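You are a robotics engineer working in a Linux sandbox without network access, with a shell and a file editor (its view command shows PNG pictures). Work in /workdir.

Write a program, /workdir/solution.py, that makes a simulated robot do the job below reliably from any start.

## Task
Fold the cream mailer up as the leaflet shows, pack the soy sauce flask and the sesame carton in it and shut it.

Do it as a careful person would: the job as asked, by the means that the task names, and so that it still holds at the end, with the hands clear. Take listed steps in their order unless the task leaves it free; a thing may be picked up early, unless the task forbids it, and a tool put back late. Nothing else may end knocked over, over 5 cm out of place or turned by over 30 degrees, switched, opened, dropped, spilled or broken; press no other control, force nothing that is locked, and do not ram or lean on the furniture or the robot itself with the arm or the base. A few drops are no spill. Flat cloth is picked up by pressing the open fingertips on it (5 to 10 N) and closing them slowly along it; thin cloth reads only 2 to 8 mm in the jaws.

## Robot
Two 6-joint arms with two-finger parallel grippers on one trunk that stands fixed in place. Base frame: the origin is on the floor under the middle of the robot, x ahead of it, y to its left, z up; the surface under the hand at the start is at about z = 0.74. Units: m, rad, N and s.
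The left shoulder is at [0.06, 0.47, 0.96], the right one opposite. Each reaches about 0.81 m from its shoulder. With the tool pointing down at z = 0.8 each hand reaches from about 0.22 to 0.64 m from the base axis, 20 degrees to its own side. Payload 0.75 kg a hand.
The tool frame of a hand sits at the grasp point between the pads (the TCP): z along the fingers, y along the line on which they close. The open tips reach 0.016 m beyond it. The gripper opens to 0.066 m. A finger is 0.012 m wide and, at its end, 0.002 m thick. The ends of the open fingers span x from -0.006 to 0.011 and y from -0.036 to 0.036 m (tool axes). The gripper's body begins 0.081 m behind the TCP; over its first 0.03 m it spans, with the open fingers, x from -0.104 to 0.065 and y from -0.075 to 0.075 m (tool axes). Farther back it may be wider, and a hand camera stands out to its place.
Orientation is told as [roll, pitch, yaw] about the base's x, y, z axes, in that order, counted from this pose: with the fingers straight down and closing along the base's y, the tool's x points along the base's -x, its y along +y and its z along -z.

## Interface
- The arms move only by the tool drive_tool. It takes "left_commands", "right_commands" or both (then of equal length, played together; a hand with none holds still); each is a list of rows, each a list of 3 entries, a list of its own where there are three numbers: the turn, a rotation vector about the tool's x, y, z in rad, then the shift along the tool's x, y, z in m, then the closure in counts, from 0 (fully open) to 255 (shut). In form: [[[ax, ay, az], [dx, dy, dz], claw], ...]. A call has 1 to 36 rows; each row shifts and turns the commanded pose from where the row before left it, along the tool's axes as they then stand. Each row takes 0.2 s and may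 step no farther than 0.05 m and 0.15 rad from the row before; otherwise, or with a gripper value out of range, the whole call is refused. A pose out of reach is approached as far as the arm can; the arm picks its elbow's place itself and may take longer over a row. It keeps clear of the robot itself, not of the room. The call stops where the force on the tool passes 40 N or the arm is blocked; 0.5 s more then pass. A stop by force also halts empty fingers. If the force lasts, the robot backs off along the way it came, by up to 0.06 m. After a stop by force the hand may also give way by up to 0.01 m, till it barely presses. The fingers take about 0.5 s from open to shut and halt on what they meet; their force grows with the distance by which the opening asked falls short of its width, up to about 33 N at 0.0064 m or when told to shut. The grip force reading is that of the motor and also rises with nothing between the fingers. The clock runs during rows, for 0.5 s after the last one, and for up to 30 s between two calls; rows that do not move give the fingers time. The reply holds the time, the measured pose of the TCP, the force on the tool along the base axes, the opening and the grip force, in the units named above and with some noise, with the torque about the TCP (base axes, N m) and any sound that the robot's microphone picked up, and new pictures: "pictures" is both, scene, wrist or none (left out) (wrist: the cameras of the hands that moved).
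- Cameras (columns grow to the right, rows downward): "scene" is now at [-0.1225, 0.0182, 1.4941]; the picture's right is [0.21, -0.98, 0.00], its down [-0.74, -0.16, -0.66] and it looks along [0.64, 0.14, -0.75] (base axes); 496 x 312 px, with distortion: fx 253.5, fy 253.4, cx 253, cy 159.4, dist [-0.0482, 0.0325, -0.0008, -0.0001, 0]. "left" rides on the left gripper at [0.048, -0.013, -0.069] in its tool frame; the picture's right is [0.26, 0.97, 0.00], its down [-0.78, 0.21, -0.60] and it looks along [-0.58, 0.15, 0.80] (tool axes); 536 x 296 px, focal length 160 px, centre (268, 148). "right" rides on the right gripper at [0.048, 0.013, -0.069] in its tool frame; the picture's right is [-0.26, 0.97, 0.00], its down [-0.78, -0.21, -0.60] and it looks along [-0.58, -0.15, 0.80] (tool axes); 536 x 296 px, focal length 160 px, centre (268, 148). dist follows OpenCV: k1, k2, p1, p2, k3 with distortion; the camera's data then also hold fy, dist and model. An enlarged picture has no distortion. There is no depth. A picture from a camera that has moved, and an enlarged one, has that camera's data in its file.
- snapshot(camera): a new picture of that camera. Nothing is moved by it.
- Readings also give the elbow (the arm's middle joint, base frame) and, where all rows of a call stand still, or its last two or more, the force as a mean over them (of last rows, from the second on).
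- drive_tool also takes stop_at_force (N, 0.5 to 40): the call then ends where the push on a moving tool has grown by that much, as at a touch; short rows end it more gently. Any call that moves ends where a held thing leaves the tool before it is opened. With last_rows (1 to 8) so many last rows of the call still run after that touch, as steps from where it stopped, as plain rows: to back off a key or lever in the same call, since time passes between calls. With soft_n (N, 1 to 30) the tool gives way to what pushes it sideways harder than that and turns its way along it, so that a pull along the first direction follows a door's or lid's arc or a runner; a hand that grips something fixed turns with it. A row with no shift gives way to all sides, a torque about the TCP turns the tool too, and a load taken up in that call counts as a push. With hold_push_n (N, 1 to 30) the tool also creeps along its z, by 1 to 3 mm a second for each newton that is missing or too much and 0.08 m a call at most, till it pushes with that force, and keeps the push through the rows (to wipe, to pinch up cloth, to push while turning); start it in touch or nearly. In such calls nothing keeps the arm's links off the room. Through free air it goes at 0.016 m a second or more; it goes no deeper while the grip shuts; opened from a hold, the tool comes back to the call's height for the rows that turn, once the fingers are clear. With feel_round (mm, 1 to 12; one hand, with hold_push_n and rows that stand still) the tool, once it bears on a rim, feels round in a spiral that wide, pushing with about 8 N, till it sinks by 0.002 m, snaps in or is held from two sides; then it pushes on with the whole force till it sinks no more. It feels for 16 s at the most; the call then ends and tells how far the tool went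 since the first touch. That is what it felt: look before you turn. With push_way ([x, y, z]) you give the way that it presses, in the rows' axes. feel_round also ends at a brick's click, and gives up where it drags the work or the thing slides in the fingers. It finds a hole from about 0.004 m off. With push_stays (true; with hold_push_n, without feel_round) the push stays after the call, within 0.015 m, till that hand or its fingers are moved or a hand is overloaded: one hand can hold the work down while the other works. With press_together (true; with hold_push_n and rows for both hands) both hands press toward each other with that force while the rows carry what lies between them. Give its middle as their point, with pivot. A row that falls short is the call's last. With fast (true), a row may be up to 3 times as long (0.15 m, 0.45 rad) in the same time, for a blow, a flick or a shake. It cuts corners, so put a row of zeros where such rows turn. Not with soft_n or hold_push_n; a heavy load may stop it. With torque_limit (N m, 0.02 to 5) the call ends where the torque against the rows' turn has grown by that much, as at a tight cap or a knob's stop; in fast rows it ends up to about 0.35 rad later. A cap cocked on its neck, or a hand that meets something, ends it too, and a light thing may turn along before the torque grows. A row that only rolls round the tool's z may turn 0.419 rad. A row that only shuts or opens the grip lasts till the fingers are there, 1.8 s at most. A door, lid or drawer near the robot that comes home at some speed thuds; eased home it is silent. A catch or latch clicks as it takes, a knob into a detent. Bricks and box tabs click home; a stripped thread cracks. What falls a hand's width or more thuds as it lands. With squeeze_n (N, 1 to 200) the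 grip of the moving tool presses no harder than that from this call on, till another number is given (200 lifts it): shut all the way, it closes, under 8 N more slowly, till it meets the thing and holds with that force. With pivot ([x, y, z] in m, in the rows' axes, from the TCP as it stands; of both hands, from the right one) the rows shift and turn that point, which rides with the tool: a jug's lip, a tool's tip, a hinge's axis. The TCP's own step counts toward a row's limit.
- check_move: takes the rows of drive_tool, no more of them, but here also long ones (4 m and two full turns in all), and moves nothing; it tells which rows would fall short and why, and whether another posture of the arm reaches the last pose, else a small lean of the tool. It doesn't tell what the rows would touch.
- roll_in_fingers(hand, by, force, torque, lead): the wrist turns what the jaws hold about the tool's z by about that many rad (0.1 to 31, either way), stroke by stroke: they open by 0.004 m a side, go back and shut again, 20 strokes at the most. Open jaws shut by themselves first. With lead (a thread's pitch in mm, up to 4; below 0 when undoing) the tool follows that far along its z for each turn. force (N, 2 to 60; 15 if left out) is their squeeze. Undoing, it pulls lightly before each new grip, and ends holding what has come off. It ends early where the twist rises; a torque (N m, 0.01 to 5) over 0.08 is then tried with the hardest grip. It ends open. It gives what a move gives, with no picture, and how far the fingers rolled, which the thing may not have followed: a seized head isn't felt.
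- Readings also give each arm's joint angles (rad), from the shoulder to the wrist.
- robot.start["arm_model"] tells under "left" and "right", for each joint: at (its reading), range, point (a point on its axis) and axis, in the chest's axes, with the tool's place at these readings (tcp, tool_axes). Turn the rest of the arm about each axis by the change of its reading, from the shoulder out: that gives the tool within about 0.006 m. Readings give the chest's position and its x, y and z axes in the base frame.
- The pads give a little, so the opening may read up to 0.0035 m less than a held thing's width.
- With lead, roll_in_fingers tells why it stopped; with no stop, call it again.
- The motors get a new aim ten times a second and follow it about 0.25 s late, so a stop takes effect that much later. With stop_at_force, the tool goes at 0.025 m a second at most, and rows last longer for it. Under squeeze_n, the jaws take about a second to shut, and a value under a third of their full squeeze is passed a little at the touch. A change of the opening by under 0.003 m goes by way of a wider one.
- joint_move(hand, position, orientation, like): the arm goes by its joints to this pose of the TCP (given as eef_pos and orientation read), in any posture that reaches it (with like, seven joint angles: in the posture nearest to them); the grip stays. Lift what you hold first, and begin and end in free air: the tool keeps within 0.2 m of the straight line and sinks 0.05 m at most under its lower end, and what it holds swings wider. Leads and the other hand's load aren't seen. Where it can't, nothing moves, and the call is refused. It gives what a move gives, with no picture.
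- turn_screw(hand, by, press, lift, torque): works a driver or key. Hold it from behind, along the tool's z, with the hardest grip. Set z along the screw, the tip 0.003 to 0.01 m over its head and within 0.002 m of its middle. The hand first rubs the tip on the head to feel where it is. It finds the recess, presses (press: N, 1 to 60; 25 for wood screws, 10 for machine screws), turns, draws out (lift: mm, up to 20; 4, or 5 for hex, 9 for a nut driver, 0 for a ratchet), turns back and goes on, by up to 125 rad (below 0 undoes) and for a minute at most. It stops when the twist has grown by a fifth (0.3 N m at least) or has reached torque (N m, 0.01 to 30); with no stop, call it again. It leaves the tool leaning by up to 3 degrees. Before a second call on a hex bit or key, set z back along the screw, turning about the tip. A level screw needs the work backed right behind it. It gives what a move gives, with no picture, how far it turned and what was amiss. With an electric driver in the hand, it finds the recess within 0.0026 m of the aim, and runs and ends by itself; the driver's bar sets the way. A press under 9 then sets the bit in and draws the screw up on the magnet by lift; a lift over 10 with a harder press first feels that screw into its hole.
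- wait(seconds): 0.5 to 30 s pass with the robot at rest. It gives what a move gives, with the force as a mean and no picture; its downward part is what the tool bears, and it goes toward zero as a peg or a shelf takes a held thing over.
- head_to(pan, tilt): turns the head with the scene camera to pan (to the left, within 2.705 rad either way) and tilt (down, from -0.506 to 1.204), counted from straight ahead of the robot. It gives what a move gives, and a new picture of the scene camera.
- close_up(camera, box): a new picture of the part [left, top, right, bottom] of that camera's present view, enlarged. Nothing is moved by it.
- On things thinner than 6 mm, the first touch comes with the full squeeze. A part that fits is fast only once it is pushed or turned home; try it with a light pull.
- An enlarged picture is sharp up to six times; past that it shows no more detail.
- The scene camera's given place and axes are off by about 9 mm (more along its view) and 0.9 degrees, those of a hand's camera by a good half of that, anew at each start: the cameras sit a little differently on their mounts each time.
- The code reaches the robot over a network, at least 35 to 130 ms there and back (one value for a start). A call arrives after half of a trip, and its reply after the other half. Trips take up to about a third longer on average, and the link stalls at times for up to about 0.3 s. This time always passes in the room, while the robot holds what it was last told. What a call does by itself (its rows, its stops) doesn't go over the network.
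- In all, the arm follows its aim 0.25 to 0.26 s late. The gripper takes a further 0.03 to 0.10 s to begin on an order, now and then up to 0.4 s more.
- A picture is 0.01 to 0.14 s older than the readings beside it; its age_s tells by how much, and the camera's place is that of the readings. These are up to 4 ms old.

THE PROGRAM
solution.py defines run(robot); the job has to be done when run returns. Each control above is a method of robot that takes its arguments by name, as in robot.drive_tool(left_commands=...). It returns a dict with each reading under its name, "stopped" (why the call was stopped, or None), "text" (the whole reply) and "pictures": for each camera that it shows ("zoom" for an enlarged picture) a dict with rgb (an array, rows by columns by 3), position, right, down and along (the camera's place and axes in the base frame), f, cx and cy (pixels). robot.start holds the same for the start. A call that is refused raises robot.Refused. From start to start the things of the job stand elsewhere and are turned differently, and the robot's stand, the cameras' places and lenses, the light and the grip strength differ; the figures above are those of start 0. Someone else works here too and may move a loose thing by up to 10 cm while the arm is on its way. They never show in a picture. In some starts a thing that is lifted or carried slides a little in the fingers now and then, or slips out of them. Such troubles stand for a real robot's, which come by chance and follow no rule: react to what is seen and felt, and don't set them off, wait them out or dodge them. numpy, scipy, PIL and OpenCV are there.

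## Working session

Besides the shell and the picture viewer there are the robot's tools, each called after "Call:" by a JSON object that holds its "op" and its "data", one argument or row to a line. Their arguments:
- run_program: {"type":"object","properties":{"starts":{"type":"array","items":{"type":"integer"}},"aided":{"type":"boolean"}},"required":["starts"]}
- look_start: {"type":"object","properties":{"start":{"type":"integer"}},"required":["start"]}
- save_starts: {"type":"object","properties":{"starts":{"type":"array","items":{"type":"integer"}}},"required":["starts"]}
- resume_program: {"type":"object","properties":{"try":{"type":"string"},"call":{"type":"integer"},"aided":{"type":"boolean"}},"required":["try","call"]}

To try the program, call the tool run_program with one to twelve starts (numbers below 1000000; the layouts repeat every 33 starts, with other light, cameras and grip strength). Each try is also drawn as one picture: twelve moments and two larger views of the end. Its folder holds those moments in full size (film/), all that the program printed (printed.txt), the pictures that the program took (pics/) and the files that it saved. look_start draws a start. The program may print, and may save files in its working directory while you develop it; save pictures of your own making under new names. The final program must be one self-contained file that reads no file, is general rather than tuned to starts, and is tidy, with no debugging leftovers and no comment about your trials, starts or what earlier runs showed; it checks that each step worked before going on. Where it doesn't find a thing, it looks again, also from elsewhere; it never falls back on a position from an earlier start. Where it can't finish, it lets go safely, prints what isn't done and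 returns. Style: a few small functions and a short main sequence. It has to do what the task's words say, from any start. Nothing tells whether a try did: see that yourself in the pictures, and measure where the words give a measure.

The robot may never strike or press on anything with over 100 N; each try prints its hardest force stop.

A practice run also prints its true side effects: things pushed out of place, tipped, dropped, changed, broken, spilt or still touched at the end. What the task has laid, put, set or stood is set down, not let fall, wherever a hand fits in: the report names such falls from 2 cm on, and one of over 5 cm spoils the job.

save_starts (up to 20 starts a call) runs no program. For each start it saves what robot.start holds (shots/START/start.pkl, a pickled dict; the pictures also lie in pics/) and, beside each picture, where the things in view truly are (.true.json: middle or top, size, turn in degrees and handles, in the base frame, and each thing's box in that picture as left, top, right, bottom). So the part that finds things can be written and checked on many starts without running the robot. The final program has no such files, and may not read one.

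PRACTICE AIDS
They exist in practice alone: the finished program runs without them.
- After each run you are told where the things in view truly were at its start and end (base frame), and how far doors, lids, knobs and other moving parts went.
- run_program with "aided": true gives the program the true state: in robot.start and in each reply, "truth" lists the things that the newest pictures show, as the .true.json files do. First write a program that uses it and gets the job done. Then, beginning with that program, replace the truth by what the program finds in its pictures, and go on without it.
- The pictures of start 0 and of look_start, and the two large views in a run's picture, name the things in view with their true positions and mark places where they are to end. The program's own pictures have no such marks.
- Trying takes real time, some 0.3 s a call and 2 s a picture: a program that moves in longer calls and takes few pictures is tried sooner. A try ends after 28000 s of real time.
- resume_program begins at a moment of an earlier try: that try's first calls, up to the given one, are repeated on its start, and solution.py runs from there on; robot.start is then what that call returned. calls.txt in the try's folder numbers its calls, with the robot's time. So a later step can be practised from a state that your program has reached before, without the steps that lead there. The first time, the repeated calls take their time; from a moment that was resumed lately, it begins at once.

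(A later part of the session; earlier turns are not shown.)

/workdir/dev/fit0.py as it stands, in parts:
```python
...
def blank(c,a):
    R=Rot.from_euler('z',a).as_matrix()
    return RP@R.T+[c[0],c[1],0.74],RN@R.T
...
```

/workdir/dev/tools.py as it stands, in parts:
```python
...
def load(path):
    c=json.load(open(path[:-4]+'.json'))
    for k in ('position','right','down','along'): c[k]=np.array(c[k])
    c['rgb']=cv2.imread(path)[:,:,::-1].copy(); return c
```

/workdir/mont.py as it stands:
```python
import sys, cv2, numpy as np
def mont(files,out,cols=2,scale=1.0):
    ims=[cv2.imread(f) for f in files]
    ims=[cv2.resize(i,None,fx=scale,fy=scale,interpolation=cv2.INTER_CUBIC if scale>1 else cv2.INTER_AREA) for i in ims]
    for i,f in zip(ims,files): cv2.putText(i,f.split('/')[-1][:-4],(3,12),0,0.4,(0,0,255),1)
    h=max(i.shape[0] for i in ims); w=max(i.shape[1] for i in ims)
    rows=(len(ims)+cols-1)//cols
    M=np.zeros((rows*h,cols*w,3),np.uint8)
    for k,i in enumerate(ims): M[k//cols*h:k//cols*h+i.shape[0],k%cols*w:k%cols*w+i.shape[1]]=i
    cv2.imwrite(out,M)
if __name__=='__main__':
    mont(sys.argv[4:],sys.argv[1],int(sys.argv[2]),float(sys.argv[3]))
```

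```bash
cd /workdir
cat > dev/head.py <<'EOF'
import cv2
import numpy as np
from scipy.optimize import least_squares
from scipy.spatial.transform import Rotation

TABLE = 0.74
UP = np.array([0.0, 0.0, 1.0])
DOWN = np.diag([-1.0, 1.0, -1.0])
SIDES = {'left': 1, 'right': -1}


class Failed(Exception):
    """A step did not work and cannot be mended."""


# ---------------------------------------------------------------- geometry

def unit(v):
    v = np.asarray(v, float)
    return v / np.linalg.norm(v)


def turn(rotvec):
    return cv2.Rodrigues(np.asarray(rotvec, float))[0]


def rotvec(R):
    return Rotation.from_matrix(R).as_rotvec()


def rx(a):
    c, s = np.cos(a), np.sin(a)
    return np.array([[1, 0, 0], [0, c, -s], [0, s, c]])


def ry(a):
    c, s = np.cos(a), np.sin(a)
    return np.array([[c, 0, s], [0, 1, 0], [-s, 0, c]])


def rz(a):
    c, s = np.cos(a), np.sin(a)
    return np.array([[c, -s, 0], [s, c, 0], [0, 0, 1]])


def frame(R=np.eye(3), p=(0, 0, 0)):
    T = np.eye(4)
    T[:3, :3], T[:3, 3] = R, p
    return T


def apply(T, points):
    return np.asarray(points, float) @ T[:3, :3].T + T[:3, 3]


def planar(x, y, heading):
    return frame(rz(heading), (x, y, TABLE))


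def tool(p, along, camera_side):
    """Fingertip pose at p: the fingers point `along`, the hand's camera lies toward `camera_side`."""
    z = unit(along)
    x = unit(camera_side - z * np.dot(camera_side, z))
    return frame(np.column_stack([x, np.cross(z, x), z]), p)


def shifted(T, by):
    return frame(T[:3, :3], T[:3, 3] + by)


def between(A, B, t):
    R = A[:3, :3] @ turn(t * rotvec(A[:3, :3].T @ B[:3, :3]))
    return frame(R, A[:3, 3] + t * (B[:3, 3] - A[:3, 3]))


def gap(A, B):
    return np.linalg.norm(A[:3, 3] - B[:3, 3]), np.linalg.norm(rotvec(A[:3, :3].T @ B[:3, :3]))

EOF
cat > dev/arm.py <<'EOF'

# ---------------------------------------------------------------- arms

TIP = 0.016
WRIST_TO_TIP = 0.1997 + TIP
UPPER, UPPER_BEND, FOREARM = np.hypot(0.3, 0.05955), np.arctan2(0.05955, 0.3), 0.3
FLANGE = np.array([[0, 0, 1], [0, 1, 0], [-1, 0, 0.0]])
LOW = np.array([-3.0, -1.78, 0.06, -3.0, -1.80, -3.0])
HIGH = np.array([3.0, 1.19, 3.07, 3.0, 2.16, 3.0])
FRICTION = np.radians([0.1, 0.8, 0.5, 0.25, 0.2, 0.3])
SAG = np.radians([0.0, 0.15, 0.11, 0.7, 0.7, 0.0])
OPEN, SHUT = 0, 255


def forward(shoulder, q):
    """Fingertip pose, elbow and wrist for the joint angles q."""
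    R1 = rz(q[0]) @ ry(q[1])
    R2 = R1 @ ry(q[2] - np.pi / 2)
    elbow = shoulder + R1 @ (0.05955, 0, 0.3)
    wrist = elbow + R2[:, 0] * FOREARM
    R = R2 @ rx(q[3]) @ ry(q[4]) @ rx(q[5]) @ FLANGE
    return frame(R, wrist + R[:, 2] * WRIST_TO_TIP), elbow, wrist


def inverse(shoulder, T):
    """The postures that give the fingertip pose T, joint limits aside."""
    d = T[:3, 3] - T[:3, 2] * WRIST_TO_TIP - shoulder
    span = np.linalg.norm(d)
    if span > UPPER + FOREARM - 0.004:
        return []
    q0 = np.arctan2(d[1], d[0])
    lift = np.arctan2(d[2], np.hypot(d[0], d[1])) + np.arccos((UPPER ** 2 + span ** 2 - FOREARM ** 2) / (2 * UPPER * span))
    bend = np.pi - np.arccos((UPPER ** 2 + FOREARM ** 2 - span ** 2) / (2 * UPPER * FOREARM))
    q1 = np.pi / 2 - lift - UPPER_BEND
    q2 = bend - lift + np.pi / 2 - q1
    M = (rz(q0) @ ry(q1 + q2 - np.pi / 2)).T @ T[:3, :3] @ FLANGE.T
    pitch = np.arccos(np.clip(M[0, 0], -1, 1))
    return [np.array([q0, q1, q2, np.arctan2(s * M[1, 0], -s * M[2, 0]), s * pitch, np.arctan2(s * M[0, 1], s * M[0, 2])])
            for s in (1, -1)]


def gravity(q):
    """The torque that the arm's weight puts on each joint."""
    T, elbow, wrist = forward(np.zeros(3), q)
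    across, along = rz(q[0])[:, 1], unit(wrist - elbow)
    hand = 0.81 * (T[:3, :3] @ (-0.018, 0, 0.095))
    fore = 0.73 * 0.185 * along + 0.81 * (wrist - elbow) + hand
    upper = 0.79 * 0.65 * elbow + 1.54 * elbow + fore
    pitch_axis = turn(along * q[3]) @ across
    return -9.81 * np.array([0] + [axis @ np.cross(m, UP) for axis, m in
                                   ((across, upper), (across, fore), (along, hand), (pitch_axis, hand))] + [0])


class Arm:
    """One arm with its calibration, its last readings and its standing command."""

    def __init__(self, name, reading):
        self.name, self.side = name, SIDES[name]
        self.shoulder = np.array([0.06, 0.47 * self.side, 0.96])
        self.signs = np.array([-self.side, 1, 1, -self.side, 1, -self.side])
        self.errors = np.zeros(15)      # joint zeros, shoulder shift, camera shift, camera turn
        self.grip = OPEN
        self.read(reading)
        T = forward(self.shoulder, self.q)[0]
        self.mount = np.linalg.inv(T) @ Camera(reading['pictures'][name]).pose
        self.command = self.q.copy()
        self.lead = np.zeros(6)
        self.aim = self.pose

    def read(self, reading):
        self.q = np.delete(reading[self.name + '_joint angles'], 2) * self.signs
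        tcp = frame(Rotation.from_euler('xyz', reading[self.name + '_orientation']).as_matrix() @ DOWN, reading[self.name + '_eef_pos'])
        exact = inverse(self.shoulder, shifted(tcp, tcp[:3, 2] * TIP))
        if exact and abs(self.q[4]) > 0.15:
            self.q = min(exact, key=lambda q: np.abs(q - self.q).max())
        self.width = reading[self.name + '_grip_width']
        self.force = np.array(reading[self.name + '_ft_force'])

    def pose_at(self, q, errors=None):
        errors = self.errors if errors is None else errors
        return forward(self.shoulder + errors[6:9], q + errors[:6])[0]

    def camera_at(self, q, errors=None):
        errors = self.errors if errors is None else errors
        return self.pose_at(q, errors) @ self.mount @ frame(turn(errors[12:]), errors[9:12])

    @property
    def pose(self):
        return self.pose_at(self.q)

    def postures(self, T):
        """The readings, within the joints' limits, at which the fingertips are truly at T."""
        found = [q - self.errors[:6] for q in inverse(self.shoulder + self.errors[6:9], T)]
        return [q for q in found if np.all(q > LOW) and np.all(q < HIGH)]

    def posture(self, T, near):
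        found = self.postures(T)
        if not found:
            raise Failed(f'the {self.name} arm cannot reach {T[:3, 3].round(3)}')
        return min(found, key=lambda q: np.abs(q - near).sum())

    def rows(self, poses, grips):
        """Rows that take the fingertips through the poses, leading each joint by its friction and sag."""
        rows, last = [], self.posture(self.aim, self.q)
        for T, grip in zip(poses, grips):
            q = self.posture(T, last)
            if np.abs(q - last).max() > 1.5:
                raise Failed(f'the {self.name} wrist would have to flip')
            self.lead = np.clip(self.lead + 4 * (q - last), -FRICTION, FRICTION)
            rows.append(self.row_to(q + self.lead - SAG * gravity(q), grip))
            last, self.aim = q, T
        return rows

    def tcp(self, q):
        T = forward(self.shoulder, q)[0]
        return shifted(T, -TIP * T[:3, 2])

    def row_to(self, command, grip):
        step = np.linalg.inv(self.tcp(self.command)) @ self.tcp(command)
        self.command, self.grip = command, grip
        return [rotvec(step[:3, :3]).tolist(), step[:3, 3].tolist(), int(grip)]


class Rig:
    """Both arms and the cameras."""

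    def __init__(self, robot):
        self.robot = robot
        self.left, self.right = Arm('left', robot.start), Arm('right', robot.start)
        self.arms = (self.left, self.right)
        self.reply = robot.start

    def note(self, reply):
        self.reply = reply
        for arm in self.arms:
            arm.read(reply)
        return reply

    def jump(self, arm, T, posture=None):
        """Go by the joints, through free air."""
        q = arm.posture(T, arm.q) if posture is None else posture
        arm.lead = FRICTION * np.sign(q - arm.q)
        arm.command, arm.aim = q + arm.lead - SAG * gravity(q), T
        tcp = arm.tcp(arm.command)
        self.note(self.robot.joint_move(hand=arm.name, position=tcp[:3, 3].tolist(),
                                        orientation=Rotation.from_matrix(tcp[:3, :3] @ DOWN).as_euler('xyz').tolist(),
                                        like=np.insert(arm.command * arm.signs, 2, 0).tolist()))

    def play(self, rows):
        count = max(len(r) for r in rows.values())
        for i in range(0, count, 36):
            self.note(self.robot.drive_tool(**{arm.name + '_commands': r[i:i + 36] for arm, r in rows.items()}))
            if self.reply['stopped']:
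                raise Failed('a move was stopped: ' + str(self.reply['stopped']))

    def move(self, paths, step=0.02):
        """Take each arm through its way points, in step; a number among them sets the grip."""
        paths = {arm: list(path) for arm, path in paths.items()}
        legs = max(len(path) for path in paths.values())
        poses, grips = {arm: [arm.aim] for arm in paths}, {arm: [arm.grip] for arm in paths}
        for leg in range(legs):
            ends, count = {}, 1
            for arm, path in paths.items():
                item = path[leg] if leg < len(path) else poses[arm][-1]
                T, grip = item if isinstance(item, tuple) else (poses[arm][-1], item) if np.isscalar(item) else (item, grips[arm][-1])
                distance, angle = gap(poses[arm][-1], T)
                count = max(count, int(np.ceil(distance / step)), int(np.ceil(angle / 0.1)), int(np.ceil(abs(grip - grips[arm][-1]) / 90)))
                ends[arm] = poses[arm][-1], grips[arm][-1], T, grip
            for arm, (A, a, B, b) in ends.items():
                for t in np.arange(1, count + 1) / count:
                    poses[arm].append(between(A, B, t))
                    grips[arm].append(round(a + t * (b - a)))
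        self.play({arm: arm.rows(poses[arm][1:], grips[arm][1:]) for arm in paths})

    def settle(self, *arms, within=0.001):
        """Nudge the commands until the fingertips stand at their aims."""
        for _ in range(5):
            off = [arm for arm in arms if gap(arm.pose, arm.aim)[0] > within]
            if not off:
                return
            rows = {}
            for arm in off:
                q = arm.posture(arm.aim, arm.q)
                miss, strain = q - arm.q, arm.command - arm.q + SAG * gravity(q)
                moving = np.abs(miss) > np.radians([0.03, 0.05, 0.07, 0.2, 0.15, 0.5])
                strain = np.where(moving & (miss * strain < 0.6 * FRICTION * np.abs(miss)), 0.9 * FRICTION * np.sign(miss), strain)
                arm.lead = strain
                rows[arm] = [arm.row_to(q + strain - SAG * gravity(q), arm.grip)]
            self.play(rows)

EOF
cat > dev/vision.py <<'EOF'

# ---------------------------------------------------------------- cameras

class Camera:
    """A picture with the pose and lens that it was taken with."""

    def __init__(self, picture, pose=None):
        self.rgb = picture['rgb']
        self.size = np.array(self.rgb.shape[1::-1])
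        self.focal = np.array([picture['f'], picture.get('fy', picture['f'])])
        self.centre = np.array([picture['cx'], picture['cy']])
        self.dist = picture.get('dist')
        axes = np.column_stack([picture['right'], picture['down'], picture['along']])
        self.pose = frame(Rotation.from_matrix(axes).as_matrix(), picture['position']) if pose is None else pose

    def project(self, points, pose=None):
        pose = self.pose if pose is None else pose
        d = (np.asarray(points, float) - pose[:3, 3]) @ pose[:3, :3]
        xy = d[..., :2] / np.maximum(d[..., 2:], 0.01)
        if self.dist is not None:
            r2 = np.minimum((xy ** 2).sum(-1, keepdims=True), 3)
            xy = xy * (1 + self.dist[0] * r2 + self.dist[1] * r2 ** 2)
        return xy * self.focal + self.centre

    def sees(self, pixels, margin=3):
        return np.all((pixels > margin) & (pixels < self.size - 1 - margin), -1)

    def sample(self, pixels):
        return cv2.remap(self.rgb.astype(np.float32), np.float32(pixels), None, cv2.INTER_LINEAR)


def find_edges(camera, pose, points, tangents, outward, reach):
    """Where the card's bright edge lies near each model point: pixels, their normals, and which were found."""
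    pixels = camera.project(points, pose)
    along = camera.project(points + 0.001 * tangents, pose) - pixels
    normals = along[:, ::-1] * (-1, 1) / np.maximum(np.linalg.norm(along, axis=1, keepdims=True), 1e-9)
    normals *= np.sign(((camera.project(points + 0.001 * outward, pose) - pixels) * normals).sum(1, keepdims=True))
    steps = np.arange(-reach - 3, reach + 3.01, 0.5)
    colours = camera.sample(pixels[:, None] + steps[None, :, None] * normals[:, None])
    drop = cv2.GaussianBlur(colours[:, :-2, 2] - colours[:, 2:, 2], (5, 1), 1.0)
    k, i = drop[:, 5:-5].argmax(1) + 5, np.arange(len(points))
    before, peak, after = drop[i, k - 1], drop[i, k], drop[i, k + 1]
    offset = steps[k + 1] + 0.5 * np.clip(0.5 * (before - after) / np.minimum(before - 2 * peak + after, -1e-6), -1, 1)
    found = pixels + offset[:, None] * normals
    beyond = colours[i, np.minimum(k + 7, len(steps) - 1)].max(1)
    return found, normals, (peak > 10) & (beyond > 45) & camera.sees(found)


def flat_rim(T):
    """The flat blank's edge points, their tangents and outward normals, for the mailer pose T."""
    points = apply(T, [(*p, CARD) for _, p, _ in RIM])
    outward = np.array([(*n, 0) for _, _, n in RIM]) @ T[:3, :3].T
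    return points, np.cross(UP, outward), outward


def fit_rim(cameras, model, x, spread, reaches):
    """Adjust the parameters x so that the model's edges lie on those in the pictures.

    model(x) gives, for each picture, the camera's pose and the edge points, tangents and normals.
    Returns x and, for each picture, how many points fit."""
    origin = np.array(x, float)
    for reach in reaches:
        found = [find_edges(c, *m, reach) for c, m in zip(cameras, model(x))]

        def misses(x):
            return [((c.project(m[1][ok], m[0]) - pixels[ok]) * normals[ok]).sum(1)
                    for c, m, (pixels, normals, ok) in zip(cameras, model(x), found)]

        def costs(x):
            miss = np.concatenate(misses(x)) / (reach / 5)
            return np.r_[np.sign(miss) * np.sqrt(np.log1p(miss ** 2)), (x - origin) / spread]

        x = least_squares(costs, x, x_scale=spread, max_nfev=8).x
    return x, [int((np.abs(m) < 0.8).sum()) for m in misses(x)]


def nudged(pose, x):
    return frame(turn(x[3:6]) @ pose[:3, :3], pose[:3, 3] + x[:3])


def locate_camera(camera, mailer):
    """The pose of a hand camera that sees the flat blank, and how many edge points fit it."""
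    rim, best = flat_rim(mailer), (0, camera.pose)
    for guess in np.r_[np.zeros((1, 3)), 0.06 * np.eye(3), -0.06 * np.eye(3)]:
        x, (count,) = fit_rim([camera], lambda x: [(nudged(camera.pose, x), *rim)], np.r_[0, 0, 0, guess],
                              np.array([0.01] * 3 + [0.04] * 3), (20, 12, 8, 5, 3, 2))
        if count > best[0]:
            best = count, nudged(camera.pose, x)
    return best

EOF
cat > dev/model.py <<'EOF'

# ---------------------------------------------------------------- the mailer
# Its frame: origin on the table under the floor's middle, x toward the lid, y to the left, z up.

def mirrored(outline):
    return [(x, -y) for x, y in reversed(outline)]


def whole(half):
    return half + mirrored(half)


def make_panels():
    """name: (parent, a point on the crease, the crease's axis, outline in the flat blank)"""
    ear = [(0.0622, 0.095), (0.0622, 0.145), (0.0664, 0.1494), (0.1074, 0.1494), (0.1216, 0.1246), (0.1234, 0.095)]
    panels = {
        'floor': (None, (0, 0), (1, 0), whole([(-0.059, 0.0982), (0.059, 0.0982)])),
        'front': ('floor', (-0.059, 0), (0, 1),
                  whole([(-0.1146, 0.002), (-0.118, 0.008), (-0.1254, 0.011), (-0.1254, 0.095), (-0.059, 0.095)])),
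        'back': ('floor', (0.059, 0), (0, -1), whole([(0.059, 0.095), (0.1259, 0.095)])),
        'lid': ('back', (0.1259, 0), (0, -1), whole([(0.1259, 0.087), (0.2406, 0.087)])),
        'flap': ('lid', (0.2406, 0), (0, -1), whole([(0.2406, 0.0822), (0.2806, 0.0822), (0.2886, 0.0802), (0.295, 0.076),
                                                     (0.2994, 0.0698), (0.3016, 0.0602)])),
    }
    for side, s in SIDES.items():
        for name, parent, y, outline in (
            ('front ear', 'front', 0.095, [(-x, y) for x, y in reversed(ear)]),
            ('back ear', 'back', 0.095, ear),
            ('outer', 'floor', 0.0982, [(-0.0595, 0.0982), (-0.0603, 0.1653), (0.0603, 0.1653), (0.0595, 0.0982)]),
            ('top', side + ' outer', 0.1653, [(-0.0559, 0.1653), (-0.0558, 0.1722), (0.0558, 0.1722), (0.0559, 0.1653)]),
            ('inner', side + ' top', 0.1722, [(-0.0558, 0.1722), (-0.0532, 0.2362), (0.0532, 0.2362), (0.0558, 0.1722)]),
            ('wing', 'lid', 0.087, [(0.1292, 0.087), (0.1306, 0.0966), (0.134, 0.105), (0.141, 0.1154), (0.151, 0.1256),
                                    (0.1674, 0.138), (0.1776, 0.1446), (0.214, 0.1446), (0.2346, 0.087)]),
        ):
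            panels[f'{side} {name}'] = parent, (0, s * y), (s, 0), outline if s > 0 else mirrored(outline)
    return panels


def within(outline, point):
    return cv2.pointPolygonTest(np.float32(outline) * 1000, tuple(1000.0 * np.asarray(point)), False) >= 0


def make_rim(step=0.006):
    """Points on the blank's free edges and slots: (panel, point, outward normal)."""
    slots = [[(x + dx, y + dy) for dx, dy in ((-0.0125, -0.0026), (0.0125, -0.0026), (0.0125, 0.0026), (-0.0125, 0.0026))]
             for x in (-0.031, 0.031) for y in (-0.0916, 0.0916)]
    rim = []
    for name, loop in [(name, panel[3]) for name, panel in PANELS.items()] + [('slot', slot) for slot in slots]:
        loop = np.array(loop)
        for a, b in zip(loop, np.roll(loop, -1, 0)):
            length = np.linalg.norm(b - a)
            normal = np.array([a[1] - b[1], b[0] - a[0]]) / length * (-1 if name == 'slot' else 1)
            count = int(length / step + 0.3)
            for t in (np.arange(count) + 0.5) / max(count, 1):
                p = a + t * (b - a)
                if name == 'slot' or not any(within(panel[3], p + 0.004 * normal) for panel in PANELS.values()):
                    rim.append(('floor' if name == 'slot' else name, p, normal))
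    return rim


CARD = 0.003
PANELS = make_panels()
RIM = make_rim()


def folded(angles):
    """For each panel, the transform from the flat blank to where it is with the creases at these angles (degrees)."""
    frames = {None: np.eye(4)}
    for name, (parent, point, axis, _) in PANELS.items():
        R, p = turn(np.radians(angles.get(name, 0)) * np.array([*axis, 0])), np.array([*point, CARD / 2])
        frames[name] = frames[parent] @ frame(R, p - R @ p)
    return frames

EOF
python3 - <<'EOF'
import sys,pickle
exec(''.join(open('/workdir/dev/'+f+'.py').read() for f in('head','model','vision','arm')))
np.set_printoptions(precision=4,suppress=True,linewidth=200)
print(len(RIM)); print([ (p,n) for a,p,n in RIM if a=='floor'][:3]);print([ (p,n) for a,p,n in RIM if a=='flap'][:3])
st=pickle.load(open('shots/1/start.pkl','rb'))
for h in SIDES:
    a=Arm(h,st); print(a.q, st[h+'_joint angles'], a.pose, a.mount, gravity(a.q))
    print(inverse(a.shoulder,a.pose))
sys.path.insert(0,'dev'); import an2
q=np.array([.5,.4,1.5,.7,.6,1.]); print(an2.fk('left',q,True)[2],gravity(q))
EOF
```

```text
346
[(array([-0.0404, -0.0942]), array([-0., -1.])), (array([-0.0341, -0.0942]), array([-0., -1.])), (array([-0.0279, -0.0942]), array([-0., -1.]))]
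[(array([0.2439, 0.0822]), array([0., 1.])), (array([0.2506, 0.0822]), array([0., 1.])), (array([0.2573, 0.0822]), array([0., 1.]))]
[-0.9254  0.3731  1.205   0.0001  1.5785 -0.9223] [0.925, 0.374, 0.0, 1.204, 0.0, 1.58, 0.92] [[-1.      0.0031 -0.009   0.3377]
 [ 0.003   0.9999  0.012   0.1013]
 [ 0.009   0.012  -0.9999  0.9998]
 [ 0.      0.      0.      1.    ]] [[ 0.2555 -0.7752 -0.5777  0.0482]
 [ 0.9668  0.2047  0.1529 -0.013 ]
 [-0.0002 -0.5976  0.8018 -0.0848]
 [ 0.      0.      0.      1.    ]] [-0.      7.1036  3.7836 -0.114   0.0751 -0.    ]
[array([-0.9254,  0.3731,  1.205 ,  0.0001,  1.5785, -0.9223]), array([-0.9254,  0.3731,  1.205 , -3.1415, -1.5785,  2.2193])]
[0.7145 0.1444 1.4008 0.0031 1.6122 0.7095] [0.714, 0.145, 0.0, 1.4, 0.003, 1.614, 0.709] [[-0.9999 -0.0051 -0.014   0.3607]
 [-0.005   1.     -0.0081 -0.2083]
 [ 0.014  -0.008  -0.9999  1.0403]
 [ 0.      0.      0.      1.    ]] [[-0.2559 -0.7754 -0.5773  0.0478]
 [ 0.9667 -0.2048 -0.1534  0.0132]
 [ 0.0008 -0.5973  0.802  -0.0855]
 [ 0.      0.      0.      1.    ]] [-0.      5.861   3.804   0.0908  0.0965 -0.    ]
[array([0.7145, 0.1444, 1.4008, 0.0031, 1.6122, 0.7095]), array([ 0.7145,  0.1444,  1.4008, -3.1385, -1.6122, -2.4321])]
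[ 0.    7.36  4.02 -0.14  0.37  0.1 ] [-0.    7.48  4.03 -0.13  0.37 -0.  ]
```

```bash
cd /workdir; sed -i "s/ \* (-1 if name == 'slot' else 1)//" dev/model.py; cat > dev/calib.py <<'EOF'

# ---------------------------------------------------------------- finding the blank, calibrating

def top_view(camera, corner, size, pixel, height):
    """The picture laid out on a level plane: rows run along x, columns along y, from `corner`."""
    x, y = np.meshgrid(*(c + np.arange(0, s, pixel) for c, s in zip(corner, size)), indexing='ij')
    pixels = camera.project(np.dstack([x, y, np.full_like(x, height)]))
    return camera.sample(pixels), camera.sees(pixels, 0)


def search_blank(camera, pixel=0.004, radius=0.34):
    """The flat blank's best rough pose in a wide picture."""
    corner = np.array([-0.2, -0.8])
    view, seen = top_view(camera, corner, (1.3, 1.7), pixel, TABLE + CARD)
    bright = np.log(np.maximum(view[..., 2], 0.45 * np.percentile(view[seen][:, 2], 97)))
    best = -np.inf, None
    for heading in np.radians(np.arange(-90, 91, 2)):
        points, _, outward = flat_rim(planar(radius, radius, heading))
        kernel = np.zeros((int(2 * radius / pixel),) * 2, np.float32)
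        for sign in (1, -1):
            np.add.at(kernel, tuple(np.round((points - sign * 0.006 * outward)[:, :2] / pixel).astype(int).T), sign)
        score = cv2.matchTemplate(np.float32(bright), kernel, cv2.TM_CCORR)
        if score.max() > best[0]:
            best = score.max(), planar(*(corner + radius + pixel * np.array(np.unravel_index(score.argmax(), score.shape))), heading)
    return best[1]


def heading_of(T):
    return np.arctan2(T[1, 0], T[0, 0])


def zoom(rig, name, wide, points, margin=4):
    """An enlarged picture of the points, by the camera that took `wide`."""
    pixels = wide.project(points)
    low, high = pixels.min(0) - margin, pixels.max(0) + margin
    size = np.minimum(wide.size * max(((high - low) / wide.size).max(), 1 / 6), wide.size)
    low = np.clip((low + high - size) / 2, 0, wide.size - size)
    return Camera(rig.robot.close_up(camera=name, box=np.r_[low, low + size].astype(int).tolist())['pictures']['zoom'], wide.pose)


def find_blank(rig):
    """Aim the head at the blank and find its pose. It then serves to correct the scene camera's tilt and height."""
    wide = Camera(rig.robot.snapshot(camera='scene')['pictures']['scene'])
    mailer = search_blank(wide)
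    d = mailer[:3, 3] - (0, 0.1, 0) - wide.pose[:3, 3]
    wide = Camera(rig.robot.head_to(pan=float(np.arctan2(d[1], d[0])), tilt=float(np.arctan2(-d[2], np.hypot(d[0], d[1]))))['pictures']['scene'])
    mailer = search_blank(wide)
    x, _ = fit_rim([wide], lambda x: [(wide.pose, *flat_rim(planar(*x)))], np.r_[mailer[:2, 3], heading_of(mailer)],
                   np.array([0.01, 0.01, 0.03]), (5, 3, 2))
    mailer = planar(*x)
    rim = flat_rim(mailer)
    close = zoom(rig, 'scene', wide, rim[0])
    x, (count,) = fit_rim([close], lambda x: [(nudged(wide.pose, x), *rim)], np.zeros(6), np.array([0.01] * 3 + [0.02] * 3), (8, 5, 3, 2))
    print('blank', mailer[:2, 3], np.degrees(heading_of(mailer)), count, x)
    if count < 0.5 * len(RIM):
        raise Failed('the flat mailer was not found')
    wide.pose = nudged(wide.pose, x)
    rig.scene = wide
    return mailer


def viewpoints(arm, mailer):
    """Varied poses from which the hand's camera sees the blank."""
    centre = mailer[:3, 3]
    toward = unit((centre - arm.shoulder) * (1, 1, 0))
    across = np.cross(UP, toward)
    for lean, sway, roll, height in ((0.1, 0, 0, 0.10), (0.2, 0.5, -1.2, 0.07), (0.0, -0.5, 1.2, 0.07), (0.5, 0.45, 1.5, 0.07),
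                                     (0.5, -0.45, -1.5, 0.07), (-0.2, 0, 0.7, 0.13), (0.35, 0, -0.5, 0.06)):
        along = unit(np.tan(lean) * toward + np.tan(sway) * across - UP)
        T = tool(centre + height * UP + 0.04 * toward, along, rz(roll) @ -toward)
        while not arm.postures(shifted(T, 0.03 * toward)):
            T = shifted(T, -0.01 * toward)
        yield T


def calibrate(rig, arm, mailer):
    """Find the arm's joint zeros and its camera's seat from pictures of the flat blank."""
    views = []
    for T in viewpoints(arm, mailer):
        rig.jump(arm, T, max(arm.postures(T), key=lambda q: q[4]))
        camera = Camera(rig.robot.snapshot(camera=arm.name)['pictures'][arm.name])
        count, pose = locate_camera(camera, mailer)
        print(arm.name, np.degrees(arm.q).round(), count)
        if count > 60:
            views.append((arm.q, camera, pose))
    if len(views) < 4:
        raise Failed(f'the {arm.name} hand does not see the mailer')
    spread = np.r_[np.radians([1.5, 1, 1, 4, 2, 4]), [0.01] * 3, [0.004] * 3, [0.01] * 3]

    def costs(errors):
        misses = [np.linalg.inv(pose) @ arm.camera_at(q, errors) for q, _, pose in views]
        return np.concatenate([np.r_[m[:3, 3] / 0.0006, rotvec(m[:3, :3]) / 0.003] for m in misses] + [errors / spread])

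    fit = least_squares(costs, np.zeros(15), x_scale=spread, loss='soft_l1')
    arm.errors = fit.x
    arm.aim = arm.pose
    print(np.degrees(fit.x[:6]), fit.x[6:12] * 1000, np.degrees(fit.x[12:]), np.sqrt(np.mean(fit.fun[:-15] ** 2)))


def park(rig, arm):
    T = tool((0.30, 0.45 * arm.side, 1.0), -UP, (-1, 0, 0))
    rig.jump(arm, T, max(arm.postures(T), key=lambda q: q[4]))

EOF
cat > build.sh <<'EOF'
#!/bin/bash
cd /workdir/dev; cat head.py model.py vision.py arm.py calib.py "$@" > ../solution.py
EOF
chmod +x build.sh; cat > dev/lib.py <<'EOF'
import sys,pickle,json,glob
exec(''.join(open('/workdir/dev/'+f+'.py').read() for f in('head','model','vision','arm','calib')))
np.set_printoptions(precision=4,suppress=True,linewidth=200)
EOF
python3 - <<'EOF'
exec(open('/workdir/dev/lib.py').read())
import time
for s in range(20):
    st=pickle.load(open(f'shots/{s}/start.pkl','rb')); t0=time.time()
    wide=Camera(st['pictures']['scene']); m=search_blank(wide)
    x,c=fit_rim([wide], lambda x: [(wide.pose, *flat_rim(planar(*x)))], np.r_[m[:2, 3], heading_of(m)],np.array([0.01, 0.01, 0.03]), (5, 3, 2))
    t=[t for t in json.load(open(f'shots/{s}/pics/000_scene.true.json'))['things'] if t['name']=='cream mailer'][0]
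    print(s,x[:2]-t['centre'][:2],np.degrees(x[2])-t['yaw']-90,c,time.time()-t0, wide.pose[:3,3], st['head pan, tilt'])
EOF
```

```text
0 [-0.0092  0.0113] 0.3452236672605977 [282] 0.5588390827178955 [-0.1225  0.0182  1.4941] [0.213, 0.853]
1 [ 0.0058 -0.0094] 1.4042401461755247 [326] 0.5305740833282471 [-0.12   -0.0138  1.4964] [-0.157, 0.826]
2 [0.0152 0.028 ] 0.019555383411443472 [182] 0.48855066299438477 [-0.1248 -0.0176  1.4907] [-0.211, 0.892]
3 [-0.0077  0.0114] 0.5625123438740047 [251] 0.5427939891815186 [-0.148  -0.0276  1.4717] [-0.438, 1.145]
4 [ 0.0214 -0.0054] 0.46635078570004396 [296] 0.5202524662017822 [-0.129  -0.0225  1.4872] [-0.281, 0.935]
5 [0.0056 0.0068] -0.5001859182469559 [98] 0.47225499153137207 [-0.1394  0.0114  1.4743] [0.168, 1.105]
6 [0.0178 0.0003] -0.5678480021551167 [293] 0.4784126281738281 [-0.1304  0.0185  1.4844] [0.237, 0.969]
7 [ 0.0172 -0.0053] -0.1126703751973821 [196] 0.5734496116638184 [-0.1256  0.0159  1.4892] [0.192, 0.909]
8 [0.0091 0.0143] -1.15521381907962 [194] 0.5103611946105957 [-0.1174  0.0144  1.5007] [0.159, 0.777]
9 [0.0132 0.0019] -1.5334820708767154 [125] 0.49333930015563965 [-0.1254  0.001   1.4877] [0.012, 0.929]
10 [-0.0167 -0.0079] 0.46538711531266586 [301] 0.4557609558105469 [-0.1254 -0.0082  1.4881] [-0.099, 0.922]
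11 [ 0.016  -0.0036] 0.681897125005321 [234] 0.5047674179077148 [-0.1349 -0.0309  1.484 ] [-0.405, 0.974]
12 [-0.0066 -0.0082] 1.7660030589005657 [262] 0.43673205375671387 [-0.1273  0.0133  1.4867] [0.166, 0.941]
13 [ 0.0166 -0.0105] 0.09842840612269299 [235] 0.4540395736694336 [-0.1409 -0.0077  1.4728] [-0.115, 1.127]
14 [ 0.0139 -0.0033] -0.07078311156007544 [189] 0.5015859603881836 [-0.1395 -0.0154  1.475 ] [-0.225, 1.096]
15 [0.0149 0.0304] 0.7904381179058078 [237] 0.461667537689209 [-0.1242  0.0073  1.4896] [0.087, 0.906]
16 [0.017  0.0054] 1.0391247080581252 [142] 0.4822967052459717 [-0.133   0.0129  1.4805] [0.173, 1.019]
17 [ 0.0015 -0.0031] 0.024309982365778637 [286] 0.4398181438446045 [-0.1201 -0.0027  1.4947] [-0.031, 0.845]
18 [ 0.01   -0.0029] 0.14733741542096368 [159] 0.4484133720397949 [-0.1262  0.016   1.4886] [0.195, 0.916]
19 [0.0239 0.0229] 0.5686291698791877 [100] 0.43660426139831543 [-0.1281  0.0068  1.4849] [0.087, 0.963]
```

```bash
cd /workdir; cat > dev/dbg.py <<'EOF'

import pickle, time
np.set_printoptions(precision=4, suppress=True, linewidth=200)
def show(rig, mailer, label='', pic=True, r=0.2):
    pts = apply(mailer, [(x, y, z) for x in (-0.1, 0.15) for y in (-r, r) for z in (0, 0.1)])
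    wide = rig.scene
    pixels = wide.project(pts)
    low, high = pixels.min(0), pixels.max(0)
    size = np.minimum(wide.size * max(((high - low) / wide.size).max(), 1 / 6), wide.size)
    low = np.clip((low + high - size) / 2, 0, wide.size - size)
    rep = rig.robot.close_up(camera='scene', box=np.r_[low, low + size].astype(int).tolist())
    s = ''
    for t in rep.get('truth', []):
        if 'now' in t and abs(t['now']) > 0.5: s += ' %s=%.0f' % (t['name'][13:], t['now'])
        if t['name'] == 'cream mailer': s += ' @%s %s %s' % (t['centre'], t['yaw'], t['tilt'])
    inv = np.linalg.inv(mailer)
    print(label, '|', s, '| L', (1000 * (inv @ rig.left.pose)[:3, 3]).round(1), rig.left.force, 'R', (1000 * (inv @ rig.right.pose)[:3, 3]).round(1), rig.right.force, sounds(rig))
def sounds(rig):
    return [l for l in rig.reply['text'].split('\n') if not l.startswith(('t:', 'left_', 'right_', 'chest', 'head'))]
def setup(robot):
    rig = Rig(robot)
    for arm in rig.arms: park(rig, arm)
    mailer = find_blank(rig)
    for arm in rig.arms:
        calibrate(rig, arm, mailer); park(rig, arm)
    return rig, mailer
def dump(rig, mailer, name='state.pkl', **more):
    print('STATE', name, 't', rig.reply['t'])
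    pickle.dump(dict(arms=[a.__dict__ for a in rig.arms], scene=rig.scene.__dict__, mailer=mailer, **more), open(name, 'wb'))
def restore(robot, blob):
    import base64, zlib
    d = pickle.loads(zlib.decompress(base64.b64decode(blob)))
    rig = Rig.__new__(Rig); rig.robot = robot; rig.reply = robot.start
    rig.left, rig.right = Arm.__new__(Arm), Arm.__new__(Arm); rig.arms = (rig.left, rig.right)
    for a, s in zip(rig.arms, d['arms']): a.__dict__.update(s)
    rig.scene = Camera.__new__(Camera); rig.scene.__dict__.update(d['scene'])
    return rig, d['mailer'], d
EOF
cat > dev/blob.py <<'EOF'
import sys,pickle,base64,zlib
d=pickle.load(open(sys.argv[1],'rb')); d['scene']['rgb']=None
open('/workdir/dev/state.py','w').write('BLOB=%r\n'%base64.b64encode(zlib.compress(pickle.dumps(d))).decode())
EOF
cat > dev/e4.py <<'EOF'
def run(robot):
    rig, M = setup(robot)
    dump(rig, M)
EOF
./build.sh dbg.py e4.py
```

```text
(no output)
```

Call:
{"op": "run_program", "data": {
  "starts": [1],
  "aided": true
}}

```text
start 1: the program ran to its end; ended at 53 s after 35 calls; force stops 0; side effects: none; picture: runs/006_start1/film.png
truly, at the start (base frame, m): cream mailer middle [0.362, 0.128, 0.741], turned -91.0 degrees; soy sauce flask middle [0.405, -0.341, 0.759], turned 124.0 degrees; cream mailer inside top [0.366, 0.128, 0.743], turned -91.0 degrees; sesame carton middle [0.357, -0.268, 0.758], turned 117.0 degrees; cream mailer front wall middle [0.269, 0.129, 0.741], turned to 0.0 degrees (shut 90.0, open 0.0); cream mailer right outer wall middle [0.36, -0.004, 0.741], turned to -0.0 degrees (shut 90.0, open 0.0); cream mailer back wall middle [0.454, 0.127, 0.741], turned to -0.0 degrees (shut 90.0, open 0.0); cream mailer right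 front ear middle [0.269, 0.008, 0.741], turned to -0.0 degrees (shut 90.0, open 0.0); cream mailer right wall top middle [0.36, -0.041, 0.741], turned to 0.0 degrees (shut 90.0, open 0.0); cream mailer right back ear middle [0.452, 0.006, 0.741], turned to 0.0 degrees (shut 90.0, open 0.0); cream mailer left outer wall middle [0.363, 0.26, 0.741], turned to -0.0 degrees (shut 90.0, open 0.0); cream mailer left front ear middle [0.272, 0.25, 0.741], turned to -0.0 degrees (shut 90.0, open 0.0); yellow board middle [0.384, -0.304, 0.744], turned 121.0 degrees; cream mailer left back ear middle [0.454, 0.249, 0.741], turned to 0.0 degrees (shut 90.0, open 0.0); cream mailer right inner wall middle [0.36, -0.077, 0.741], turned to 0.0 degrees (shut 90.0, open 0.0); cream mailer left wall top middle [0.363, 0.297, 0.741], turned to 0.0 degrees (shut 90.0, open 0.0)
truly, at the end (base frame, m): cream mailer middle [0.362, 0.128, 0.741], turned -91.0 degrees; soy sauce flask middle [0.405, -0.341, 0.759], turned 124.0 degrees; cream mailer inside top [0.366, 0.128, 0.743], turned -91.0 degrees; sesame carton middle [0.357, -0.268, 0.758], turned 117.0 degrees; cream mailer left inner wall middle [0.363, 0.333, 0.741], turned to 0.0 degrees (shut 90.0, open 0.0); cream mailer left wall top middle [0.363, 0.297, 0.741], turned to 0.0 degrees (shut 90.0, open 0.0); yellow board middle [0.384, -0.304, 0.744], turned 121.0 degrees; cream mailer left front ear middle [0.272, 0.25, 0.741], turned to -0.0 degrees (shut 90.0, open 0.0); cream mailer left outer wall middle [0.363, 0.26, 0.741], turned to -0.0 degrees (shut 90.0, open 0.0); cream mailer left back ear middle [0.454, 0.249, 0.741], turned to 0.0 degrees (shut 90.0, open 0.0); cream mailer front wall middle [0.269, 0.129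, 0.741], turned to 0.0 degrees (shut 90.0, open 0.0); cream mailer left lid wing middle [0.546, 0.238, 0.741], turned to 0.0 degrees (shut 90.0, open 0.0)
truly, parts that move: cream mailer front wall turns from 90 (shut) to 0 (open) degrees: 0 at the start, 0 to 0 on the way, 0 at the end; cream mailer right outer wall turns from 90 (shut) to 0 (open) degrees: -0 at the start, -0 to -0 on the way, -0 at the end; cream mailer back wall turns from 90 (shut) to 0 (open) degrees: -0 at the start, -0 to -0 on the way, -0 at the end; cream mailer right front ear turns from 90 (shut) to 0 (open) degrees: -0 at the start, -0 to -0 on the way, -0 at the end; cream mailer right wall top turns from 90 (shut) to 0 (open) degrees: 0 at the start, 0 to 0 on the way, 0 at the end; cream mailer right back ear turns from 90 (shut) to 0 (open) degrees: 0 at the start, 0 to 0 on the way, 0 at the end; cream mailer left outer wall turns from 90 (shut) to 0 (open) degrees: -0 at the start, -0 to -0 on the way, -0 at the end; cream mailer left front ear turns from 90 (shut) to 0 (open) degrees: -0 at the start, -0 to -0 on the way, -0 at the end
blank [0.3712 0.1241] 0.5518431760246606 340 [ 0.0042 -0.0149 -0.0072  0.0173 -0.0021  0.0073]
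left [-48.  33.  82.   0.  59.   0.] 164
left [-60.  37.  87.  36.  57.  32.] 133
left [-36.  43.  74. -30.  71. -43.] 125
left [ -60.   30.  104.   54.   36. -146.] 124
left [-36.  30. 103. -54.  35. 146.] 123
left [-48.  44.  55.   0.  92. -41.] 192
left [-48.  29. 100.  -0.  31.  30.] 118
[ 0.7519  0.2807 -0.3336  0.9905  1.7697 -0.0966] [ 7.609  -9.9272  1.0222 -0.5542 -3.981   2.0785] [0.5308 0.2057 0.1597] 0.6981453455899909
right [63. 48. 53.  0. 73. -0.] 209
right [52. 54. 55. 32. 69. 43.] 150
right [ 73.  55.  50. -28.  81. -50.] 203
right [  54.   55.   55.   35.   51. -119.] 127
right [ 71.  55.  55. -35.  51. 119.] 130
right [ 62.  46.  52.   0.  93. -41.] 269
right [62. 54. 51. -0. 54. 30.] 166
[ 1.5225  0.2757  0.2124 -3.07    1.533  -4.6181] [22.7456 -5.7283 -2.3315 -2.0692 -1.0114  1.1183] [-0.0292  0.027  -0.0165] 1.1057561913809437
STATE state.pkl t 52.9
```

```bash
cd /workdir; python3 dev/blob.py runs/006_start1/state.pkl; tail -2 runs/006_start1/calls.txt; cat > dev/e5.py <<'EOF'
def run(robot):
    rig, M, d = restore(robot, BLOB)
    L, R = rig.left, rig.right
    def lean(deg, az): 
        a=np.radians(deg); b=np.radians(az); return np.array([np.sin(a)*np.cos(b), np.sin(a)*np.sin(b), -np.cos(a)])
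    hold = lambda z: M @ tool((0.0, -0.04, z), lean(35, 90), np.array([-1.0, 0, 0]))
    lift = lambda y, z, t=45: M @ tool((0.0, y, z), lean(t, -90), np.array([-1.0, 0, 0]))
    rig.jump(R, hold(0.10)); rig.jump(L, lift(0.25, 0.10))
    rig.move({R: [SHUT, hold(0.015)], L: [SHUT, lift(0.25, 0.015)]})
    show(rig, M, 'above'); rig.settle(L, R); show(rig, M, 'settled')
    for z in (0.006, 0.004, 0.002, 0.0, -0.002):
        rig.move({R: [hold(z)], L: [lift(0.25, z)]}); show(rig, M, 'z %s' % z)
    rig.move({R: [hold(-0.006)], L: [lift(0.243, 0)]}); show(rig, M, 'near')
    for y in (0.238, 0.234, 0.230):
        rig.move({L: [lift(y, 0)]}); show(rig, M, 'y %s' % y)
    for a in (2, 4, 8, 15, 30, 45, 60):
        b = np.radians(a); r = 0.132 - min(a, 30) * 0.0005
        rig.move({L: [lift(0.098 + r * np.cos(b), r * np.sin(b))]}); show(rig, M, 'arc %s' % a)
    rig.move({L: [lift(0.26, 0.1)]}); show(rig, M, 'back')
    rig.robot.wait(seconds=5); show(rig, M, 'wait')
EOF
./build.sh dbg.py state.py e5.py
```

```text
34 49.6 s snapshot
35 52.9 s joint_move
```

Call:
{"op": "resume_program", "data": {
  "try": "runs/006_start1",
  "call": 35,
  "aided": true
}}

```text
start 1: the program ran to its end; ended at 85 s after 46 calls; force stops 0; side effects: mailer is still touched; picture: runs/007_start1/film.png
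truly, at the start (base frame, m): cream mailer middle [0.362, 0.128, 0.741], turned -91.0 degrees; soy sauce flask middle [0.405, -0.341, 0.759], turned 124.0 degrees; cream mailer inside top [0.366, 0.128, 0.743], turned -91.0 degrees; sesame carton middle [0.357, -0.268, 0.758], turned 117.0 degrees; cream mailer front wall middle [0.269, 0.129, 0.741], turned to 0.0 degrees (shut 90.0, open 0.0); cream mailer right outer wall middle [0.36, -0.004, 0.741], turned to -0.0 degrees (shut 90.0, open 0.0); cream mailer back wall middle [0.454, 0.127, 0.741], turned to -0.0 degrees (shut 90.0, open 0.0); cream mailer right front ear middle [0.269, 0.008, 0.741], turned to -0.0 degrees (shut 90.0, open 0.0); cream mailer right wall top middle [0.36, -0.041, 0.741], turned to 0.0 degrees (shut 90.0, open 0.0); cream mailer right back ear middle [0.452, 0.006, 0.741], turned to 0.0 degrees (shut 90.0, open 0.0); cream mailer left outer wall middle [0.363, 0.26, 0.741], turned to -0.0 degrees (shut 90.0, open 0.0); cream mailer left front ear middle [0.272, 0.25, 0.741], turned to -0.0 degrees (shut 90.0, open 0.0); yellow board middle [0.384, -0.304, 0.744], turned 121.0 degrees; cream mailer left back ear middle [0.454, 0.249, 0.741], turned to 0.0 degrees (shut 90.0, open 0.0); cream mailer right inner wall middle [0.36, -0.077, 0.741], turned to 0.0 degrees (shut 90.0, open 0.0); cream mailer left wall top middle [0.363, 0.297, 0.741], turned to 0.0 degrees (shut 90.0, open 0.0)
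truly, at the end (base frame, m): cream mailer middle [0.365, 0.123, 0.741], turned -90.0 degrees; soy sauce flask middle [0.405, -0.341, 0.759], turned 124.0 degrees; cream mailer inside top [0.369, 0.123, 0.743], turned -90.0 degrees; sesame carton middle [0.357, -0.268, 0.758], turned 117.0 degrees; cream mailer right outer wall middle [0.364, -0.009, 0.742], turned to 0.1 degrees (shut 90.0, open 0.0); cream mailer back wall middle [0.458, 0.122, 0.741], turned to -0.0 degrees (shut 90.0, open 0.0); cream mailer front wall middle [0.273, 0.124, 0.742], turned to 0.1 degrees (shut 90.0, open 0.0); cream mailer right back ear middle [0.455, 0.001, 0.742], turned to 0.0 degrees (shut 90.0, open 0.0); cream mailer left inner wall middle [0.367, 0.328, 0.748], turned to 4.7 degrees (shut 90.0, open 0.0); cream mailer right front ear middle [0.273, 0.002, 0.742], turned to 0.0 degrees (shut 90.0, open 0.0); cream mailer right wall top middle [0.364, -0.046, 0.742], turned to -0.0 degrees (shut 90.0, open 0.0); cream mailer left wall top middle [0.366, 0.292, 0.742], turned to 5.5 degrees (shut 90.0, open 0.0); cream mailer right inner wall middle [0.364, -0.082, 0.742], turned to -0.0 degrees (shut 90.0, open 0.0); cream mailer left outer wall middle [0.366, 0.255, 0.741], turned to -0.0 degrees (shut 90.0, open 0.0); cream mailer left back ear middle [0.457, 0.244, 0.742], turned to 0.0 degrees (shut 90.0, open 0.0); cream mailer lid middle [0.549, 0.121, 0.742], turned to 0.0 degrees (shut 90.0, open 0.0)
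truly, parts that move: cream mailer front wall turns from 90 (shut) to 0 (open) degrees: 0 at the start, 0 to 0.1 on the way, 0.1 at the end; cream mailer right outer wall turns from 90 (shut) to 0 (open) degrees: -0 at the start, -0 to 0.2 on the way, 0.1 at the end; cream mailer back wall turns from 90 (shut) to 0 (open) degrees: -0 at the start, -0 to -0 on the way, -0 at the end; cream mailer right front ear turns from 90 (shut) to 0 (open) degrees: -0 at the start, -0 to -0 on the way, 0 at the end; cream mailer right wall top turns from 90 (shut) to 0 (open) degrees: 0 at the start, 0 to 0 on the way, -0 at the end; cream mailer right back ear turns from 90 (shut) to 0 (open) degrees: 0 at the start, 0 to 0 on the way, 0 at the end; cream mailer left outer wall turns from 90 (shut) to 0 (open) degrees: -0 at the start, -0 to 1.3 on the way, -0 at the end; cream mailer left front ear turns from 90 (shut) to 0 (open) degrees: -0 at the start, -0 to -0 on the way, 0 at the end
  1.1] [-5.4 -7.2  7.2] ["left joints allow a turn about the tool's z of: [1.745, -4.189]"]
y 0.234 |  @[0.363, 0.13, 0.741] -91.0 0 | L [  0.8 239.8   2. ] [ 1.4  4.9 -0.6] R [  1.7 -36.5   1.1] [-5.5 -7.5  7. ] ["left joints allow a turn about the tool's z of: [1.745, -4.189]"]
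y 0.23 |  @[0.363, 0.129, 0.741] -91.0 0 | L [  1.8 239.3   2.1] [0.3 7.6 1.6] R [  2.2 -36.6   1.2] [-5.3 -7.5  6.9] ["left joints allow a turn about the tool's z of: [1.745, -4.189]"]
arc 2 |  @[0.363, 0.129, 0.741] -91.0 0 left outer wall=1 | L [  2.2 238.7   4.2] [ 4.   7.7 -5.4] R [  2.5 -36.5   1.3] [-5.7 -9.8 12.3] ["left joints allow a turn about the tool's z of: [1.92, -4.189]"]
arc 4 |  @[0.364, 0.128, 0.741] -91.0 0 left inner wall=2 left wall top=2 left outer wall=1 | L [  2.3 237.7   8.8] [ 3.1  6.3 -5.6] R [  2.8 -36.6   1. ] [-5.4 -6.9  8.8] ["left joints allow a turn about the tool's z of: [1.92, -4.189]"]
arc 8 |  @[0.364, 0.127, 0.741] -91.0 0 left inner wall=5 left wall top=5 left outer wall=1 | L [  2.4 235.7  17.2] [ 2.3  7.  -5.5] R [  3.4 -36.7   1. ] [-4.4 -6.3  7.2] ["left joints allow a turn about the tool's z of: [1.92, -4.189]"]
arc 15 |  @[0.365, 0.125, 0.741] -91.0 0 left inner wall=13 left wall top=13 left outer wall=1 | L [  3.1 228.5  32.4] [ 3.7  6.3 -3.3] R [  4.  -36.7   1.1] [-3.8 -6.7  6.7] ["left joints allow a turn about the tool's z of: [1.92, -4.014]"]
arc 30 |  @[0.365, 0.122, 0.741] -90.0 0 left inner wall=5 left wall top=6 | L [ -0.1 203.7  59.2] [ 3.8  1.  -4.2] R [  4.4 -36.8   1.2] [-3.  -4.7  4.7] ["left joints allow a turn about the tool's z of: [2.094, -4.014]"]
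arc 45 |  @[0.365, 0.122, 0.741] -90.0 0 left inner wall=5 left wall top=6 | L [ -3.2 180.6  81.6] [ 0.6  0.  -4.2] R [  4.4 -36.6   1.1] [-3.1 -4.9  5.8] ["left joints allow a turn about the tool's z of: [2.094, -3.84]"]
arc 60 |  @[0.365, 0.123, 0.741] -90.0 0 left inner wall=5 left wall top=6 | L [  1.5 157.2 101.8] [ 0.2  0.4 -3.3] R [  4.5 -36.6   1.1] [-3.2 -4.2  6.2] ["left joints allow a turn about the tool's z of: [2.269, -3.665]"]
back |  @[0.365, 0.123, 0.741] -90.0 0 left inner wall=5 left wall top=6 | L [  1.2 259.1  98.2] [-4.1 -0.8  2.1] R [  4.5 -36.5   1.1] [-2.7 -4.7  6. ] ["left joints allow a turn about the tool's z of: [2.094, -3.84]"]
wait |  @[0.365, 0.123, 0.741] -90.0 0 left inner wall=5 left wall top=6 | L [  1.2 259.1  98.2] [-4.1 -0.8  2.1] R [  4.5 -36.5   1.1] [-2.7 -4.7  6. ] ["left joints allow a turn about the tool's z of: [2.094, -3.84]"]
```

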